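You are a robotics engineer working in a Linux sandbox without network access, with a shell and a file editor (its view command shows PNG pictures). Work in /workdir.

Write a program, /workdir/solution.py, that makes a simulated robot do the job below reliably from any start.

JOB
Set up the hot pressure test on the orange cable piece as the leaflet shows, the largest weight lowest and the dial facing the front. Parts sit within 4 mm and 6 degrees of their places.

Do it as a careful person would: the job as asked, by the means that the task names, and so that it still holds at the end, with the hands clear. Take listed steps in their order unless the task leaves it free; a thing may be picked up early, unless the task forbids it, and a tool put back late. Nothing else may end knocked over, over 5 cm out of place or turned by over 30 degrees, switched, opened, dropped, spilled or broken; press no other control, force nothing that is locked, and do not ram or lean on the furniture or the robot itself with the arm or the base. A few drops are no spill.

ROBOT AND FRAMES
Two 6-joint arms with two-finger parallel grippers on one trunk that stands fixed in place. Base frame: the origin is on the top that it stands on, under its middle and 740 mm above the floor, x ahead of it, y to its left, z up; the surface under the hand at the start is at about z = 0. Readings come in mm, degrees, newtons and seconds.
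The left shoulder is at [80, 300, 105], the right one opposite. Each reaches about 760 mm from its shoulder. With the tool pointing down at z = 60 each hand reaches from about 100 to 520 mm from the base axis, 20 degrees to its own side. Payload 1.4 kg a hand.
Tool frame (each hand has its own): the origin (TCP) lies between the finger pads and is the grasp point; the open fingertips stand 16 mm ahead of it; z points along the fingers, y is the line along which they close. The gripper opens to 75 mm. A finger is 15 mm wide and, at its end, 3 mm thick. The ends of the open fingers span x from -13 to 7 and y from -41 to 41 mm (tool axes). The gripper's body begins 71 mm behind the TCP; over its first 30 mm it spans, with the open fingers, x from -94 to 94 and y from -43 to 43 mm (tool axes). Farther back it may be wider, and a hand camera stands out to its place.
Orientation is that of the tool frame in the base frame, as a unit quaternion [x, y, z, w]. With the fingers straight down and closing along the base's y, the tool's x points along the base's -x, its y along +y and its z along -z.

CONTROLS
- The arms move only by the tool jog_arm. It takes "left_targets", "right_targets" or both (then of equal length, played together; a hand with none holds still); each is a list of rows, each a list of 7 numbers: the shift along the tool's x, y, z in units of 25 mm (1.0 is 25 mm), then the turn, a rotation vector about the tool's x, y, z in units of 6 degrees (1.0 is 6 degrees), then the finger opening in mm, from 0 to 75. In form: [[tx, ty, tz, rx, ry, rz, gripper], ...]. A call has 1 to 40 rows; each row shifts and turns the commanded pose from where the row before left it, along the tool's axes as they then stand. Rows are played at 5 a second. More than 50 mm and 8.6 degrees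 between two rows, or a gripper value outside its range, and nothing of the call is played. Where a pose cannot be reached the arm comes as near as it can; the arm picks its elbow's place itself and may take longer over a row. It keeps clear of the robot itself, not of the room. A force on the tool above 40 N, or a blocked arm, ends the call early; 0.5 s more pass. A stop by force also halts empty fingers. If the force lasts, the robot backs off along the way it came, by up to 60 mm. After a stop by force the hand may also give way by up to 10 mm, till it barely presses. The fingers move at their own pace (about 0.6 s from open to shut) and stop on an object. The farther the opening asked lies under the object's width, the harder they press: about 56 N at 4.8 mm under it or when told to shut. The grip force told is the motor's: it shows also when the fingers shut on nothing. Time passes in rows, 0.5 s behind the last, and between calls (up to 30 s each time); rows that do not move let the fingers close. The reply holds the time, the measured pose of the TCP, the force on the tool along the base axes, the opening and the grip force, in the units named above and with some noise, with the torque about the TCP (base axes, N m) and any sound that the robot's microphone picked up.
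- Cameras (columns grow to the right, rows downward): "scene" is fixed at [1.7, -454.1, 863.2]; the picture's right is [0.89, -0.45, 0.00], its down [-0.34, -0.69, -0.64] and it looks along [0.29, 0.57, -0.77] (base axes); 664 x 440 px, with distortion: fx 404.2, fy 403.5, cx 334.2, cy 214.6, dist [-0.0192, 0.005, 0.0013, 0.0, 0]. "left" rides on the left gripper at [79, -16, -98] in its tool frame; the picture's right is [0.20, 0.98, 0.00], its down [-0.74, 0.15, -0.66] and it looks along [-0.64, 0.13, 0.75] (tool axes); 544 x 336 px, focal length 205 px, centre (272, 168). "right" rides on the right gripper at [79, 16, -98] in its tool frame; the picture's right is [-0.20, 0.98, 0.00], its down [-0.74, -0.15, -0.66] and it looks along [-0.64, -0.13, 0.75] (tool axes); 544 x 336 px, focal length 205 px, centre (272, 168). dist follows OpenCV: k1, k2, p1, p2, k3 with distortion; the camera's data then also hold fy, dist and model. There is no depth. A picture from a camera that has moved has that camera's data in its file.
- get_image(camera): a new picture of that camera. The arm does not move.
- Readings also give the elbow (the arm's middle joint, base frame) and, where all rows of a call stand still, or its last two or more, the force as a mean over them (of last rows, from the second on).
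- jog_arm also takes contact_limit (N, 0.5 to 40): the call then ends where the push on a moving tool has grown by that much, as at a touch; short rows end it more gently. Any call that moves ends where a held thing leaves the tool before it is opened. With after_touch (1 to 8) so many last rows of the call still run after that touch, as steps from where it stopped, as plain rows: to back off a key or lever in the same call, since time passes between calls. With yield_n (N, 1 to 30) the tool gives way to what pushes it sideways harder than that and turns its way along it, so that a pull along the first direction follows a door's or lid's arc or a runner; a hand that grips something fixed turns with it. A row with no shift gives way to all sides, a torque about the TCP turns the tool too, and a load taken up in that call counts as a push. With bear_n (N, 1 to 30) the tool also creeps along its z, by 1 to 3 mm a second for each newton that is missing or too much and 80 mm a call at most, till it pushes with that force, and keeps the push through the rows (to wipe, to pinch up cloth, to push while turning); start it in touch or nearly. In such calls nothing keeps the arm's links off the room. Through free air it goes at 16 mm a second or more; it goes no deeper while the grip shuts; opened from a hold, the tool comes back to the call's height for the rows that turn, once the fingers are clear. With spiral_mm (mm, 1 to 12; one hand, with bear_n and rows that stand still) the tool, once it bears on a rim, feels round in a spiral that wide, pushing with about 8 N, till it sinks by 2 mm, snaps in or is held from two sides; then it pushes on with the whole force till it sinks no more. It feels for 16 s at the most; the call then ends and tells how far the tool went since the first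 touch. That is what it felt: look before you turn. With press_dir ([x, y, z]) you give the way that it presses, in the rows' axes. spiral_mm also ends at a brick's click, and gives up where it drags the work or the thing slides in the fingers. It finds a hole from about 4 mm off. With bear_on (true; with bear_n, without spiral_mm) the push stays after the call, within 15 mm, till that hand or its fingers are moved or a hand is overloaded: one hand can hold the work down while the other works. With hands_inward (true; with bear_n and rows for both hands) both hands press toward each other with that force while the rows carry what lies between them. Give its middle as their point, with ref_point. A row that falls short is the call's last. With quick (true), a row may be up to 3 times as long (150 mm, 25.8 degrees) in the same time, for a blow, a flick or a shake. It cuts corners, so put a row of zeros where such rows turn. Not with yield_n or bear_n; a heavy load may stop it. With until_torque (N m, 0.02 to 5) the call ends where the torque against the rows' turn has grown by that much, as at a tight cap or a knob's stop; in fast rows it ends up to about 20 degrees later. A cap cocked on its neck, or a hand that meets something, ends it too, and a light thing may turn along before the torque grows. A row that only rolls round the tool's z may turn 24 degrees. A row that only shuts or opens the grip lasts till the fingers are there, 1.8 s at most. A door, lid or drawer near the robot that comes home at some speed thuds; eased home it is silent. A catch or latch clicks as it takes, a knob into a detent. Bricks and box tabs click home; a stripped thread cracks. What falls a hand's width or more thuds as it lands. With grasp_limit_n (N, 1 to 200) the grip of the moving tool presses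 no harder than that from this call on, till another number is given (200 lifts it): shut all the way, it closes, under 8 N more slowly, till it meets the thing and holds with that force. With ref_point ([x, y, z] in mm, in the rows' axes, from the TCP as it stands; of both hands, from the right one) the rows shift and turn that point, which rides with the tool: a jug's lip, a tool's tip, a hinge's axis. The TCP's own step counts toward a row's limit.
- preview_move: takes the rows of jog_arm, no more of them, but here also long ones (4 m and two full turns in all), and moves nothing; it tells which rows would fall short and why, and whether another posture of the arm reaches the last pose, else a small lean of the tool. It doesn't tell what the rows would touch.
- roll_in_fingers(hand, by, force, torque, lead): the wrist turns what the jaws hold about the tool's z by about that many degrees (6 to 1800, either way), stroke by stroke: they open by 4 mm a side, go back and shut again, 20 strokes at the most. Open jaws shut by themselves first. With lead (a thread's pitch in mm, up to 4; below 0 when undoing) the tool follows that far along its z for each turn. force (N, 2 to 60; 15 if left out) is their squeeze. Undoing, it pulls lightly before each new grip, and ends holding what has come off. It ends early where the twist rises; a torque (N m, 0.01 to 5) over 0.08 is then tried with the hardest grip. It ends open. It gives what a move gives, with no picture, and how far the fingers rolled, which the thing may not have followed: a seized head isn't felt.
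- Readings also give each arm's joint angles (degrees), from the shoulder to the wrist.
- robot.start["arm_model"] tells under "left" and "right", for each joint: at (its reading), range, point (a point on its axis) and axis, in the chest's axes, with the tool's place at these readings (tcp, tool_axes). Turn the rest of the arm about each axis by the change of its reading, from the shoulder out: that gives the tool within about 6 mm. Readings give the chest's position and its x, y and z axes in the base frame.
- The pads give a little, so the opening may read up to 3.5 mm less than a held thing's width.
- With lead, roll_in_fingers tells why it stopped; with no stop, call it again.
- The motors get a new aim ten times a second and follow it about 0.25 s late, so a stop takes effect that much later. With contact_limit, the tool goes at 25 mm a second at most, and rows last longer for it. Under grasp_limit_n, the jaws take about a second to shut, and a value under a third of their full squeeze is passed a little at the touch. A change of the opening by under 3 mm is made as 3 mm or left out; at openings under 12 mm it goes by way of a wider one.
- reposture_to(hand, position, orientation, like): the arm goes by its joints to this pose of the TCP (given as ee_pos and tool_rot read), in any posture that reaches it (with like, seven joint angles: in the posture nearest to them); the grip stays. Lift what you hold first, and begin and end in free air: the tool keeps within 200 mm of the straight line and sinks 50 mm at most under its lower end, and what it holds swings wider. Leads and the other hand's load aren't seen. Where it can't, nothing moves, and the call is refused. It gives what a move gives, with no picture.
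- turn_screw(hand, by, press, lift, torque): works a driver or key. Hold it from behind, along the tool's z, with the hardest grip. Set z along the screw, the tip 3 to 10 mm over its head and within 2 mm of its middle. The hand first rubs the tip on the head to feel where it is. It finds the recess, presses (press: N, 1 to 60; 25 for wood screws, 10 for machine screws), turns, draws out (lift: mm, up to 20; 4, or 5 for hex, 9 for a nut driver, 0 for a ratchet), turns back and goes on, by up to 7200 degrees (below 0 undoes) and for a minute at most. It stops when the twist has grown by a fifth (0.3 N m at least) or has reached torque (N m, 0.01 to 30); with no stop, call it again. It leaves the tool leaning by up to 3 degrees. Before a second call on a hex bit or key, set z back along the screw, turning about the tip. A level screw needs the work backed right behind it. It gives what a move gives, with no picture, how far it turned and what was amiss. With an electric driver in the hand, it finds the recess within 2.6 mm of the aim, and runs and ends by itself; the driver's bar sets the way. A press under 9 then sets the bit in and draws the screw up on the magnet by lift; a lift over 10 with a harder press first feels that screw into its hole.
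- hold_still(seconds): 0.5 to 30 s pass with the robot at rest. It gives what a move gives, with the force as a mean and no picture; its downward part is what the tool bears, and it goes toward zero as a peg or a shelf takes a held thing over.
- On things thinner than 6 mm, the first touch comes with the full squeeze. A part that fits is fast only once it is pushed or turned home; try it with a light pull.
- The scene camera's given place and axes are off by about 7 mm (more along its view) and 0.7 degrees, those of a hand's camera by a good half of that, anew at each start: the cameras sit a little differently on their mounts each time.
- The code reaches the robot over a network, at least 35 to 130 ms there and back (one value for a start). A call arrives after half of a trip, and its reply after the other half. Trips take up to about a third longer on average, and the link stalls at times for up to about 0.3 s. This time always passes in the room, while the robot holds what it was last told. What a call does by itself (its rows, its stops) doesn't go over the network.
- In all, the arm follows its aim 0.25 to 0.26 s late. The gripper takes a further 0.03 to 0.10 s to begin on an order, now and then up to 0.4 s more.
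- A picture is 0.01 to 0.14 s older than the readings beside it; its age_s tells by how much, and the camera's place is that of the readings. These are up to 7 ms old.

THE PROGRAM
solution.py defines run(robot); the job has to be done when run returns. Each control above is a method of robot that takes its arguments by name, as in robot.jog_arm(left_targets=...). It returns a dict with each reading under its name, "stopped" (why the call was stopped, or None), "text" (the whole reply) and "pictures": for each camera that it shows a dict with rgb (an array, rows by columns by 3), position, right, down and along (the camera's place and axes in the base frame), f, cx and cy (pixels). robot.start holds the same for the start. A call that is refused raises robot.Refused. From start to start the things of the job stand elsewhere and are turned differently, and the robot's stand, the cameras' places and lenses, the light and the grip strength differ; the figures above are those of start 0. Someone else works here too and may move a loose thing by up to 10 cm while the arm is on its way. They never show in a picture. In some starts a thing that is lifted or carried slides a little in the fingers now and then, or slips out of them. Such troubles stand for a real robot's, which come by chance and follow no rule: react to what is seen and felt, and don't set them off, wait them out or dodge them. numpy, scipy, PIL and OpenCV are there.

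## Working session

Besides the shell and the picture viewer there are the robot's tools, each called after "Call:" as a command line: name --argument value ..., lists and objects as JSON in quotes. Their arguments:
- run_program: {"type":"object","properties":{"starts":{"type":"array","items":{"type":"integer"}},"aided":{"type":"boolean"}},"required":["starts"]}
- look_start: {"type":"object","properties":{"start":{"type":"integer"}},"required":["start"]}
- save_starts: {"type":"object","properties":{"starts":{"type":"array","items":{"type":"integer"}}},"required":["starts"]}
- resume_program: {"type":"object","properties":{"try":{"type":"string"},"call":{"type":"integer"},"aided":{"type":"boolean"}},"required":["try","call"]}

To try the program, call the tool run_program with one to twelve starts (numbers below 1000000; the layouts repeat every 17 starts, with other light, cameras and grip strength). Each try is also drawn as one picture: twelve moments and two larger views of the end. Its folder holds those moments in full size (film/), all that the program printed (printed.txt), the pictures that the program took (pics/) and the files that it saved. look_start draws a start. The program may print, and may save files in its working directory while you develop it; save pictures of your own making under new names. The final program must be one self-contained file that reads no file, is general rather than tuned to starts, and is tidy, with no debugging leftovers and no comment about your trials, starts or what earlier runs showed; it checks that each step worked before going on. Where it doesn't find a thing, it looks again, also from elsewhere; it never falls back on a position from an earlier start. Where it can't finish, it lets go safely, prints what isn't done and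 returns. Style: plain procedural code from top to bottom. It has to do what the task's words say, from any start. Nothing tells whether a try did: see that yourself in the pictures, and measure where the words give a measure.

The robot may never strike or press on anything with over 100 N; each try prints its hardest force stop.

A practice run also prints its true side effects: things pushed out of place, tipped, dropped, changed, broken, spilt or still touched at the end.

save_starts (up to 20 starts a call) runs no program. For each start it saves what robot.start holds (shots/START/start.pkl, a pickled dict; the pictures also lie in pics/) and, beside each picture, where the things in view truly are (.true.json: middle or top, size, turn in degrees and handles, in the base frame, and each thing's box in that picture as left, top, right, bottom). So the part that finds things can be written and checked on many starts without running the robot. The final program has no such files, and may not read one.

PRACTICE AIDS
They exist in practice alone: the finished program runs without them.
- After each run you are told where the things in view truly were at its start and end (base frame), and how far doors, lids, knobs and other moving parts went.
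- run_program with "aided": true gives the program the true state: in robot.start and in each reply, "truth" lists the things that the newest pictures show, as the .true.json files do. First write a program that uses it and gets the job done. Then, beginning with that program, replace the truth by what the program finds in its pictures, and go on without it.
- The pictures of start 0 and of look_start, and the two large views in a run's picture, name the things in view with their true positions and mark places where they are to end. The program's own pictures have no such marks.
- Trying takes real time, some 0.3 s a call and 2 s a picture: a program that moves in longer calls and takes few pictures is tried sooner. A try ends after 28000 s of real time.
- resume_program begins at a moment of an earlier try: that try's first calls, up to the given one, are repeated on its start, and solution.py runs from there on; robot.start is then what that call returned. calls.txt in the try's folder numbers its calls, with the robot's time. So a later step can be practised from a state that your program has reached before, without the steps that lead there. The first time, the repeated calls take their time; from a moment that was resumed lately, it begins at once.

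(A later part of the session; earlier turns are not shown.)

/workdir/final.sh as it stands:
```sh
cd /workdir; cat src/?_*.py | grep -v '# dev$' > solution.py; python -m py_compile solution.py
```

Call:
run_program --starts '[149,150,151,152,153,154,155,156,176,191,192,208]' --aided false

```text
start 149: the program ran to its end; ended at 858 s after 362 calls; force stops 0; side effects: none; picture: runs/040_start149/film.png
truly, at the start (base frame, mm): guide rod middle [382.0, 151.0, 83.0], turned -52.0 degrees; guide rod middle [413.0, 111.0, 83.0], turned -52.0 degrees; cable test piece middle [371.0, -503.0, 31.0], turned -12.0 degrees; load yoke middle [223.0, -304.0, 39.0], turned -154.0 degrees; large ring weight middle [176.0, -388.0, 6.0], turned -99.0 degrees; medium ring weight middle [261.0, -291.0, 5.0], turned -7.0 degrees; small ring weight middle [255.0, -387.0, 4.0], turned 18.0 degrees; gauge bridge middle [160.0, 46.0, 11.0], turned -30.0 degrees; dent gauge middle [186.0, -159.0, 10.0], turned 0.0 degrees; plywood yoke rest middle [389.0, -417.0, 17.0], turned -102.0 degrees; drilled plywood holder middle [419.0, 103.0, 24.0], turned -52.0 degrees; pressure rig base middle [300.0, -120.0, 22.0], turned -90.0 degrees; leaflet middle [651.0, -134.0, 133.0], turned -92.0 degrees
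truly, at the end (base frame, mm): guide rod middle [300.0, -65.0, 91.0], turned -75.0 degrees; guide rod middle [300.0, -175.0, 91.0], turned -120.0 degrees; cable test piece middle [299.0, -120.0, 46.0], turned 0.0 degrees; load yoke middle [300.0, -120.0, 94.0], turned 90.0 degrees; large ring weight middle [299.0, -119.0, 86.0], turned 119.0 degrees; medium ring weight middle [299.0, -119.0, 97.0], turned 89.0 degrees; small ring weight middle [299.0, -119.0, 106.0], turned 95.0 degrees; gauge bridge middle [300.0, -120.0, 160.0], turned -90.0 degrees; dent gauge middle [300.0, -120.0, 185.0], turned -89.0 degrees; plywood yoke rest middle [390.0, -417.0, 17.0], turned -102.0 degrees; pressure rig base middle [300.0, -120.0, 22.0], turned -90.0 degrees; drilled plywood holder middle [419.0, 103.0, 24.0], turned -52.0 degrees
The test is set up.

start 150: the program ran to its end; ended at 628 s after 337 calls; force stops 0; side effects: none; picture: runs/040_start150/film.png
truly, at the start (base frame, mm): guide rod middle [438.0, 417.0, 83.0], turned -94.0 degrees; guide rod middle [435.0, 367.0, 83.0], turned -94.0 degrees; cable test piece middle [447.0, -290.0, 31.0], turned 8.0 degrees; load yoke middle [542.0, -124.0, 12.0], turned -99.0 degrees; large ring weight middle [184.0, -188.0, 6.0], turned -87.0 degrees; medium ring weight middle [261.0, -96.0, 5.0], turned -127.0 degrees; small ring weight middle [249.0, -176.0, 4.0], turned -67.0 degrees; gauge bridge middle [203.0, 268.0, 11.0], turned -80.0 degrees; dent gauge middle [156.0, 131.0, 10.0], turned -61.0 degrees; drilled plywood holder middle [434.0, 357.0, 24.0], turned -94.0 degrees; plywood yoke rest middle [434.0, -203.0, 17.0], turned -82.0 degrees; pressure rig base middle [300.0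, 80.0, 22.0], turned -90.0 degrees; leaflet middle [652.0, 93.0, 133.0], turned -88.0 degrees
truly, at the end (base frame, mm): guide rod middle [300.0, 135.0, 91.0], turned -145.0 degrees; guide rod middle [300.0, 25.0, 91.0], turned -150.0 degrees; cable test piece middle [300.0, 80.0, 46.0], turned 0.0 degrees; load yoke middle [300.0, 80.0, 94.0], turned -90.0 degrees; large ring weight middle [300.0, 81.0, 86.0], turned -101.0 degrees; medium ring weight middle [300.0, 81.0, 97.0], turned -125.0 degrees; small ring weight middle [299.0, 80.0, 106.0], turned -67.0 degrees; gauge bridge middle [300.0, 80.0, 160.0], turned -90.0 degrees; dent gauge middle [301.0, 80.0, 185.0], turned -91.0 degrees; drilled plywood holder middle [434.0, 357.0, 24.0], turned -94.0 degrees; plywood yoke rest middle [434.0, -205.0, 17.0], turned -81.0 degrees; pressure rig base middle [300.0, 80.0, 22.0], turned -90.0 degrees
The test is set up.

start 151: the program ran to its end; ended at 597 s after 310 calls; force stops 0; side effects: none; picture: runs/040_start151/film.png
truly, at the start (base frame, mm): guide rod middle [379.0, 492.0, 83.0], turned -97.0 degrees; guide rod middle [372.0, 442.0, 83.0], turned -97.0 degrees; cable test piece middle [443.0, -191.0, 31.0], turned 4.0 degrees; load yoke middle [324.0, -6.0, 37.0], turned -162.0 degrees; large ring weight middle [186.0, 17.0, 6.0], turned -102.0 degrees; medium ring weight middle [294.0, 15.0, 5.0], turned 2.0 degrees; small ring weight middle [127.0, -186.0, 4.0], turned 110.0 degrees; gauge bridge middle [217.0, 389.0, 11.0], turned 125.0 degrees; dent gauge middle [420.0, 128.0, 10.0], turned 154.0 degrees; drilled plywood holder middle [371.0, 432.0, 24.0], turned -97.0 degrees; plywood yoke rest middle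 [436.0, -103.0, 17.0], turned -86.0 degrees; pressure rig base middle [300.0, 180.0, 22.0], turned -90.0 degrees; leaflet middle [617.0, 303.0, 133.0], turned -91.0 degrees
truly, at the end (base frame, mm): guide rod middle [300.0, 235.0, 91.0], turned -135.0 degrees; guide rod middle [300.0, 125.0, 91.0], turned 138.0 degrees; cable test piece middle [301.0, 180.0, 46.0], turned 0.0 degrees; load yoke middle [300.0, 180.0, 94.0], turned -90.0 degrees; large ring weight middle [299.0, 180.0, 86.0], turned -105.0 degrees; medium ring weight middle [299.0, 180.0, 97.0], turned -39.0 degrees; small ring weight middle [299.0, 180.0, 106.0], turned -142.0 degrees; gauge bridge middle [300.0, 180.0, 160.0], turned 90.0 degrees; dent gauge middle [300.0, 180.0, 185.0], turned -91.0 degrees; drilled plywood holder middle [371.0, 432.0, 24.0], turned -97.0 degrees; pressure rig base middle [300.0, 180.0, 22.0], turned -90.0 degrees; leaflet middle [617.0, 303.0, 133.0], turned -91.0 degrees; plywood yoke rest middle [436.0, -103.0, 17.0], turned -86.0 degrees
The inner rod did not go in.
The left arm stopped: stopped in row 5 (left hand): the held thing left the tool; the commanded pose is now the measured one
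The bridge slipped out of the fingers.
The test is set up.

start 152: the program ran to its end; ended at 754 s after 380 calls; force stops 0; side effects: none; picture: runs/040_start152/film.png
truly, at the start (base frame, mm): guide rod middle [362.0, 285.0, 83.0], turned -84.0 degrees; guide rod middle [368.0, 235.0, 83.0], turned -84.0 degrees; cable test piece middle [428.0, -385.0, 31.0], turned 14.0 degrees; load yoke middle [259.0, -344.0, 37.0], turned -67.0 degrees; large ring weight middle [160.0, -194.0, 6.0], turned -76.0 degrees; medium ring weight middle [204.0, -115.0, 5.0], turned 64.0 degrees; small ring weight middle [227.0, -366.0, 4.0], turned -118.0 degrees; gauge bridge middle [112.0, 77.0, 11.0], turned -50.0 degrees; dent gauge middle [272.0, 268.0, 10.0], turned -119.0 degrees; plywood yoke rest middle [407.0, -300.0, 17.0], turned -76.0 degrees; drilled plywood holder middle [369.0, 225.0, 24.0], turned -84.0 degrees; pressure rig base middle [300.0, -20.0, 22.0], turned -90.0 degrees; leaflet middle [640.0, 32.0, 133.0], turned -96.0 degrees
truly, at the end (base frame, mm): guide rod middle [300.0, -75.0, 91.0], turned -59.0 degrees; guide rod middle [300.0, 35.0, 91.0], turned -118.0 degrees; cable test piece middle [301.0, -20.0, 46.0], turned 0.0 degrees; load yoke middle [300.0, -20.0, 94.0], turned -90.0 degrees; large ring weight middle [299.0, -21.0, 86.0], turned -72.0 degrees; medium ring weight middle [299.0, -21.0, 97.0], turned 69.0 degrees; small ring weight middle [299.0, -21.0, 106.0], turned 16.0 degrees; gauge bridge middle [300.0, -20.0, 160.0], turned -90.0 degrees; dent gauge middle [300.0, -20.0, 185.0], turned -90.0 degrees; drilled plywood holder middle [369.0, 225.0, 24.0], turned -84.0 degrees; plywood yoke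 rest middle [406.0, -299.0, 17.0], turned -76.0 degrees; pressure rig base middle [300.0, -20.0, 22.0], turned -90.0 degrees
The bridge did not go in.
The test is set up.

start 153: the program ran to its end; ended at 664 s after 337 calls; force stops 0; side effects: none; picture: runs/040_start153/film.png
truly, at the start (base frame, mm): guide rod middle [388.0, 454.0, 83.0], turned -104.0 degrees; guide rod middle [376.0, 406.0, 83.0], turned -104.0 degrees; cable test piece middle [412.0, -302.0, 31.0], turned -7.0 degrees; load yoke middle [469.0, 67.0, 37.0], turned 174.0 degrees; large ring weight middle [165.0, -126.0, 6.0], turned -69.0 degrees; medium ring weight middle [286.0, -73.0, 5.0], turned -113.0 degrees; small ring weight middle [140.0, -208.0, 4.0], turned -76.0 degrees; gauge bridge middle [153.0, 290.0, 11.0], turned -78.0 degrees; dent gauge middle [394.0, 265.0, 10.0], turned -35.0 degrees; drilled plywood holder middle [373.0, 396.0, 24.0], turned -104.0 degrees; plywood yoke rest middle [423.0, -215.0, 17.0], turned -97.0 degrees; pressure rig base middle [300.0, 80.0, 22.0], turned -90.0 degrees; leaflet middle [669.0, 93.0, 133.0], turned -92.0 degrees
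truly, at the end (base frame, mm): guide rod middle [300.0, 135.0, 91.0], turned -165.0 degrees; guide rod middle [300.0, 25.0, 91.0], turned 180.0 degrees; cable test piece middle [299.0, 80.0, 46.0], turned 180.0 degrees; load yoke middle [300.0, 80.0, 94.0], turned -90.0 degrees; large ring weight middle [299.0, 80.0, 86.0], turned -55.0 degrees; medium ring weight middle [299.0, 81.0, 97.0], turned -109.0 degrees; small ring weight middle [299.0, 80.0, 106.0], turned 85.0 degrees; gauge bridge middle [301.0, 80.0, 160.0], turned -90.0 degrees; dent gauge middle [302.0, 80.0, 185.0], turned -89.0 degrees; drilled plywood holder middle [375.0, 398.0, 24.0], turned -103.0 degrees; plywood yoke rest middle [423.0, -216.0, 17.0], turned -97.0 degrees; pressure rig base middle [300.0, 80.0, 22.0], turned -90.0 degrees
The test is set up.

start 154: the program ran to its end; ended at 706 s after 352 calls; force stops 0; side effects: none; picture: runs/040_start154/film.png
truly, at the start (base frame, mm): guide rod middle [411.0, 359.0, 83.0], turned -71.0 degrees; guide rod middle [428.0, 312.0, 83.0], turned -71.0 degrees; cable test piece middle [458.0, -264.0, 31.0], turned 20.0 degrees; load yoke middle [229.0, -48.0, 35.0], turned -11.0 degrees; large ring weight middle [255.0, -177.0, 6.0], turned 53.0 degrees; medium ring weight middle [221.0, -92.0, 5.0], turned -113.0 degrees; small ring weight middle [279.0, -266.0, 4.0], turned -80.0 degrees; gauge bridge middle [427.0, 22.0, 11.0], turned 49.0 degrees; dent gauge middle [231.0, 293.0, 10.0], turned 146.0 degrees; drilled plywood holder middle [431.0, 303.0, 24.0], turned -71.0 degrees; plywood yoke rest middle [428.0, -181.0, 17.0], turned -70.0 degrees; leaflet middle [628.0, 184.0, 133.0], turned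 -88.0 degrees; pressure rig base middle [300.0, 80.0, 22.0], turned -90.0 degrees
truly, at the end (base frame, mm): guide rod middle [300.0, 25.0, 91.0], turned -134.0 degrees; guide rod middle [300.0, 135.0, 91.0], turned -91.0 degrees; cable test piece middle [300.0, 80.0, 46.0], turned 0.0 degrees; load yoke middle [299.0, 80.0, 94.0], turned -90.0 degrees; large ring weight middle [300.0, 81.0, 86.0], turned 37.0 degrees; medium ring weight middle [299.0, 81.0, 97.0], turned -18.0 degrees; small ring weight middle [299.0, 81.0, 106.0], turned -62.0 degrees; gauge bridge middle [300.0, 80.0, 160.0], turned 90.0 degrees; dent gauge middle [301.0, 80.0, 185.0], turned -90.0 degrees; drilled plywood holder middle [432.0, 303.0, 24.0], turned -71.0 degrees; plywood yoke rest middle [428.0, -182.0, 17.0], turned -70.0 degrees; pressure rig base middle [300.0, 80.0, 22.0], turned -90.0 degrees
The test is set up.

start 155: the program ran to its end; ended at 632 s after 334 calls; force stops 0; side effects: none; picture: runs/040_start155/film.png
truly, at the start (base frame, mm): guide rod middle [422.0, 333.0, 83.0], turned -66.0 degrees; guide rod middle [442.0, 287.0, 83.0], turned -66.0 degrees; cable test piece middle [379.0, -313.0, 31.0], turned 0.0 degrees; load yoke middle [163.0, 10.0, 37.0], turned 103.0 degrees; large ring weight middle [289.0, -199.0, 6.0], turned -79.0 degrees; medium ring weight middle [179.0, 19.0, 5.0], turned -120.0 degrees; small ring weight middle [214.0, -145.0, 4.0], turned -98.0 degrees; gauge bridge middle [197.0, 205.0, 11.0], turned 79.0 degrees; dent gauge middle [469.0, 23.0, 10.0], turned 142.0 degrees; drilled plywood holder middle [446.0, 278.0, 24.0], turned -66.0 degrees; plywood yoke rest middle [379.0, -225.0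, 17.0], turned -90.0 degrees; pressure rig base middle [300.0, 80.0, 22.0], turned -90.0 degrees; leaflet middle [661.0, 123.0, 133.0], turned -91.0 degrees
truly, at the end (base frame, mm): guide rod middle [300.0, 25.0, 91.0], turned -121.0 degrees; guide rod middle [300.0, 135.0, 91.0], turned -105.0 degrees; cable test piece middle [302.0, 80.0, 46.0], turned -180.0 degrees; load yoke middle [301.0, 80.0, 94.0], turned 90.0 degrees; large ring weight middle [301.0, 79.0, 86.0], turned -29.0 degrees; medium ring weight middle [301.0, 80.0, 97.0], turned -99.0 degrees; small ring weight middle [301.0, 80.0, 106.0], turned -46.0 degrees; gauge bridge middle [300.0, 80.0, 160.0], turned 90.0 degrees; dent gauge middle [301.0, 80.0, 185.0], turned -90.0 degrees; plywood yoke rest middle [379.0, -227.0, 17.0], turned -90.0 degrees; drilled plywood holder middle [446.0, 278.0, 24.0], turned -66.0 degrees; pressure rig base middle [300.0, 80.0, 22.0], turned -90.0 degrees
The test is set up.

start 156: the program ran to its end; ended at 763 s after 383 calls; force stops 0; side effects: none; picture: runs/040_start156/film.png
truly, at the start (base frame, mm): guide rod middle [408.0, 367.0, 83.0], turned -99.0 degrees; guide rod middle [400.0, 317.0, 83.0], turned -99.0 degrees; cable test piece middle [442.0, -343.0, 31.0], turned 6.0 degrees; load yoke middle [199.0, -310.0, 37.0], turned -89.0 degrees; large ring weight middle [333.0, -258.0, 6.0], turned -80.0 degrees; medium ring weight middle [404.0, -69.0, 5.0], turned -153.0 degrees; small ring weight middle [256.0, -198.0, 4.0], turned -99.0 degrees; gauge bridge middle [265.0, 325.0, 11.0], turned 22.0 degrees; dent gauge middle [463.0, 57.0, 10.0], turned 34.0 degrees; drilled plywood holder middle [398.0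, 308.0, 24.0], turned -99.0 degrees; plywood yoke rest middle [433.0, -256.0, 17.0], turned -84.0 degrees; pressure rig base middle [300.0, 30.0, 22.0], turned -90.0 degrees; leaflet middle [610.0, 13.0, 133.0], turned -89.0 degrees
truly, at the end (base frame, mm): guide rod middle [300.0, 85.0, 91.0], turned -150.0 degrees; guide rod middle [299.0, -25.0, 91.0], turned 135.0 degrees; cable test piece middle [301.0, 30.0, 46.0], turned 0.0 degrees; load yoke middle [299.0, 30.0, 94.0], turned 90.0 degrees; large ring weight middle [299.0, 30.0, 86.0], turned 75.0 degrees; medium ring weight middle [299.0, 30.0, 97.0], turned -90.0 degrees; small ring weight middle [299.0, 30.0, 106.0], turned -138.0 degrees; gauge bridge middle [299.0, 30.0, 160.0], turned -91.0 degrees; dent gauge middle [299.0, 30.0, 185.0], turned -89.0 degrees; drilled plywood holder middle [398.0, 308.0, 24.0], turned -99.0 degrees; plywood yoke rest middle [433.0, -255.0, 17.0], turned -84.0 degrees; pressure rig base middle [300.0, 30.0, 22.0], turned -90.0 degrees
The inner rod did not go in.
The left arm stopped: stopped in row 5 (left hand): the held thing left the tool; the commanded pose is now the measured one
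The gauge slipped out of the fingers.
The test is set up.

start 176: the program ran to its end; ended at 818 s after 380 calls; force stops 0; side effects: none; picture: runs/040_start176/film.png
truly, at the start (base frame, mm): guide rod middle [268.0, 423.0, 83.0], turned -80.0 degrees; guide rod middle [277.0, 374.0, 83.0], turned -80.0 degrees; cable test piece middle [379.0, -252.0, 31.0], turned -26.0 degrees; load yoke middle [508.0, -136.0, 40.0], turned 112.0 degrees; large ring weight middle [215.0, -200.0, 6.0], turned -105.0 degrees; medium ring weight middle [156.0, -53.0, 5.0], turned -65.0 degrees; small ring weight middle [283.0, -186.0, 4.0], turned -107.0 degrees; gauge bridge middle [378.0, 466.0, 11.0], turned 96.0 degrees; dent gauge middle [183.0, 66.0, 10.0], turned 90.0 degrees; plywood yoke rest middle [418.0, -174.0, 17.0], turned -116.0 degrees; drilled plywood holder middle [279.0, 364.0, 24.0], turned -80.0 degrees; pressure rig base middle [300.0, 80.0, 22.0], turned -90.0 degrees
truly, at the end (base frame, mm): guide rod middle [300.0, 135.0, 91.0], turned -133.0 degrees; guide rod middle [300.0, 25.0, 91.0], turned -149.0 degrees; cable test piece middle [301.0, 80.0, 46.0], turned 0.0 degrees; load yoke middle [299.0, 80.0, 94.0], turned 90.0 degrees; large ring weight middle [299.0, 80.0, 86.0], turned -123.0 degrees; medium ring weight middle [299.0, 79.0, 97.0], turned -74.0 degrees; small ring weight middle [299.0, 80.0, 106.0], turned -87.0 degrees; gauge bridge middle [300.0, 80.0, 160.0], turned -90.0 degrees; dent gauge middle [301.0, 80.0, 185.0], turned -90.0 degrees; drilled plywood holder middle [278.0, 364.0, 24.0], turned -80.0 degrees; plywood yoke rest middle [416.0, -174.0, 17.0], turned -116.0 degrees; pressure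 rig base middle [300.0, 80.0, 22.0], turned -90.0 degrees
The test is set up.

start 191: the program ran to its end; ended at 689 s after 385 calls; force stops 0; side effects: none; picture: runs/040_start191/film.png
truly, at the start (base frame, mm): guide rod middle [695.0, -137.0, 83.0], turned -166.0 degrees; guide rod middle [647.0, -149.0, 83.0], turned -166.0 degrees; cable test piece middle [133.0, -101.0, 31.0], turned -103.0 degrees; load yoke middle [77.0, 81.0, 37.0], turned 171.0 degrees; large ring weight middle [247.0, 19.0, 6.0], turned -155.0 degrees; medium ring weight middle [342.0, 58.0, 5.0], turned 139.0 degrees; small ring weight middle [146.0, 135.0, 4.0], turned -174.0 degrees; gauge bridge middle [621.0, 105.0, 11.0], turned -73.0 degrees; dent gauge middle [418.0, -156.0, 10.0], turned -59.0 degrees; leaflet middle [366.0, -373.0, 133.0], turned -176.0 degrees; plywood yoke rest middle [219.0, -121.0, 17.0], turned 167.0 degrees; pressure rig base middle [480.0, 0.0, 22.0], turned 180.0 degrees; drilled plywood holder middle [637.0, -151.0, 24.0], turned -166.0 degrees
truly, at the end (base frame, mm): guide rod middle [535.0, 0.0, 91.0], turned -89.0 degrees; guide rod middle [425.0, 0.0, 91.0], turned -151.0 degrees; cable test piece middle [480.0, 1.0, 46.0], turned 90.0 degrees; load yoke middle [480.0, 0.0, 94.0], turned 0.0 degrees; large ring weight middle [481.0, 0.0, 86.0], turned -65.0 degrees; medium ring weight middle [480.0, 1.0, 97.0], turned 98.0 degrees; small ring weight middle [481.0, 0.0, 106.0], turned -172.0 degrees; gauge bridge middle [480.0, 0.0, 160.0], turned -1.0 degrees; dent gauge middle [480.0, 0.0, 185.0], turned 179.0 degrees; pressure rig base middle [480.0, 0.0, 22.0], turned 180.0 degrees; plywood yoke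 rest middle [219.0, -121.0, 17.0], turned 167.0 degrees; leaflet middle [366.0, -373.0, 133.0], turned -176.0 degrees; drilled plywood holder middle [637.0, -151.0, 24.0], turned -166.0 degrees
The test is set up.

start 192: the program ran to its end; ended at 975 s after 480 calls; force stops 0; side effects: none; picture: runs/040_start192/film.png
truly, at the start (base frame, mm): guide rod middle [351.0, 41.0, 83.0], turned -127.0 degrees; guide rod middle [321.0, 1.0, 83.0], turned -127.0 degrees; cable test piece middle [315.0, -559.0, 31.0], turned 8.0 degrees; load yoke middle [129.0, -678.0, 12.0], turned -154.0 degrees; large ring weight middle [150.0, -474.0, 6.0], turned 42.0 degrees; medium ring weight middle [140.0, -387.0, 5.0], turned -76.0 degrees; small ring weight middle [153.0, -577.0, 4.0], turned -100.0 degrees; gauge bridge middle [-22.0, -159.0, 11.0], turned -83.0 degrees; dent gauge middle [345.0, -205.0, 10.0], turned 154.0 degrees; leaflet middle [537.0, -282.0, 133.0], turned -98.0 degrees; plywood yoke rest middle [302.0, -472.0, 17.0], turned -82.0 degrees; pressure rig base middle [200.0, -220.0, 22.0], turned -90.0 degrees; drilled plywood holder middle [315.0, -7.0, 24.0], turned -127.0 degrees
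truly, at the end (base frame, mm): guide rod middle [200.0, -165.0, 91.0], turned -165.0 degrees; guide rod middle [200.0, -275.0, 91.0], turned 151.0 degrees; cable test piece middle [199.0, -220.0, 46.0], turned 0.0 degrees; load yoke middle [199.0, -220.0, 94.0], turned -90.0 degrees; large ring weight middle [199.0, -220.0, 86.0], turned -161.0 degrees; medium ring weight middle [199.0, -220.0, 97.0], turned -104.0 degrees; small ring weight middle [199.0, -220.0, 106.0], turned -26.0 degrees; gauge bridge middle [200.0, -220.0, 160.0], turned -90.0 degrees; dent gauge middle [200.0, -220.0, 185.0], turned -91.0 degrees; plywood yoke rest middle [302.0, -472.0, 17.0], turned -82.0 degrees; pressure rig base middle [200.0, -220.0, 22.0], turned -90.0 degrees; leaflet middle [537.0, -282.0, 133.0], turned -98.0 degrees
The inner rod did not go in.
The left arm stopped: out of reach
The left arm stopped: stopped in row 5 (left hand): the held thing left the tool; the commanded pose is now the measured one
The yoke slipped out of the fingers.
The bridge did not go in.
The test is set up.

start 208: the program ran to its end; ended at 766 s after 424 calls; force stops 0; side effects: none; picture: runs/040_start208/film.png
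truly, at the start (base frame, mm): guide rod middle [695.0, -137.0, 83.0], turned -166.0 degrees; guide rod middle [647.0, -149.0, 83.0], turned -166.0 degrees; cable test piece middle [133.0, -101.0, 31.0], turned -103.0 degrees; load yoke middle [77.0, 81.0, 37.0], turned 171.0 degrees; large ring weight middle [247.0, 19.0, 6.0], turned -155.0 degrees; medium ring weight middle [342.0, 58.0, 5.0], turned 139.0 degrees; small ring weight middle [146.0, 135.0, 4.0], turned -174.0 degrees; gauge bridge middle [621.0, 105.0, 11.0], turned -73.0 degrees; dent gauge middle [418.0, -156.0, 10.0], turned -59.0 degrees; leaflet middle [366.0, -373.0, 133.0], turned -176.0 degrees; plywood yoke rest middle [219.0, -121.0, 17.0], turned 167.0 degrees; pressure rig base middle [480.0, 0.0, 22.0], turned 180.0 degrees; drilled plywood holder middle [637.0, -151.0, 24.0], turned -166.0 degrees
truly, at the end (base frame, mm): guide rod middle [535.0, 0.0, 91.0], turned -126.0 degrees; guide rod middle [425.0, 0.0, 91.0], turned -151.0 degrees; cable test piece middle [480.0, 0.0, 46.0], turned 90.0 degrees; load yoke middle [480.0, 0.0, 94.0], turned 0.0 degrees; large ring weight middle [480.0, -1.0, 86.0], turned -57.0 degrees; medium ring weight middle [480.0, 0.0, 97.0], turned 105.0 degrees; small ring weight middle [480.0, 0.0, 106.0], turned 178.0 degrees; gauge bridge middle [480.0, 0.0, 160.0], turned -1.0 degrees; dent gauge middle [480.0, 0.0, 185.0], turned -179.0 degrees; pressure rig base middle [480.0, 0.0, 22.0], turned -180.0 degrees; plywood yoke rest middle [219.0, -121.0, 17.0], turned 167.0 degrees; leaflet middle [366.0, -373.0, 133.0], turned -176.0 degrees; drilled plywood holder middle [637.0, -152.0, 24.0], turned -166.0 degrees
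The outer rod did not go in.
The outer rod did not go in.
The outer rod did not go in.
The test is set up.
```

```bash
cd /workdir; export OMP_NUM_THREADS=1; rm -rf src_040; cp -r src src_040; grep -h "    lift" runs/040_start*/trace.txt | tr -d '[]' | awk '{n++; if($6>8||$6<-14||$4^2+$5^2>64) print} END{print n" lifts"}'; grep -c "Traceback\|Warning" runs/040_start*/printed.txt | grep -v ":0"; bash final.sh; python lint.py; awk 'length>120{print FNR": "length; print}' solution.py; grep -n "trace(" solution.py; wc -l solution.py; sed -n '/^def move_part/,/^def mount/p' solution.py
```

```text
181 61s    lift -9.5 -5.5 -8.1 -1.6  2.5 -0.  -0.6  0.7 -3.5
156 52s    lift  -1.6  -7.6 -15.3  -2.5   1.   -0.  -1.  -0.6 -4.1
299 77s    lift -17.6   2.7 -21.6   1.2   4.1  -0.5 -6.4  0.6 -1.1
27 17s    lift -0.1 -0.2  8.8  0.  -0.6  0.  -2.2 -1.5 -1.7
207 68s    lift  -3.2  -7.  -15.   -2.6   1.3   0.1  0.1 -0.8 -3.9
335 94s    lift  -5.5   1.9 -17.8   0.8   2.3   0.2  3.1 -0.2 -2.6
159 lifts
unused func run
828:    vague = np.trace(prior[:3, :3]) > (far / 25) ** 2
2107 solution.py
def move_part(robot, name, hand, grasp, width, goal, on):
    """Carry out one step of a plan. A part that can't be got to its goal is put back."""
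    bearer, from_seat = THINGS[name]['on'], inverse(seat_of(name)) @ goal
    if not pick(robot, name, hand, grasp, width):
        return
    origin, tool, goal = pose_of(name), pose_of(hand), seat_of(name) @ from_seat if on else goal
    if name == 'gauge' and on == 'base' and np.linalg.norm(step_between(goal, origin)[:3]) < 6:
        turn_gauge(robot, hand, goal)
        return
    if bearer:
        brace(hand, 0.16)
    short = lift_to(robot, name, hand, origin[2, 3] + lift_of(name, bearer, origin))
    if bearer and short > 14 and holds(robot, name, hand):
        print(f'The {name} did not come free.')
        note_setback(hand, tool)
        slide(robot, hand, tool, free=False)
        let_go(robot, name, hand, bearer, origin, [2] * 6)
    elif on == 'base':
        insert(robot, name, hand, goal)
    else:
        lay_down(robot, name, hand, goal[None])
    if bearer != 'base' and (on or bearer):
        lay_down(robot, name, hand, origin[None], bearer)
    set_aside(robot, name, hand)


def mount(robot, name, earlier):
```

```bash
cd /workdir && wc -l solution.py && python lint.py; md5sum solution.py; ls runs | tail -15; grep -n "truth\|open(\|pickle\|imwrite\|np.save\|np.load" solution.py | head
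```

```text
2107 solution.py
unused func run
002e99a76cd89f98e8d6fa6a226e5e5d  solution.py
037_start174
038_start174
039_start174
040_start149
040_start150
040_start151
040_start152
040_start153
040_start154
040_start155
040_start156
040_start176
040_start191
040_start192
040_start208
```

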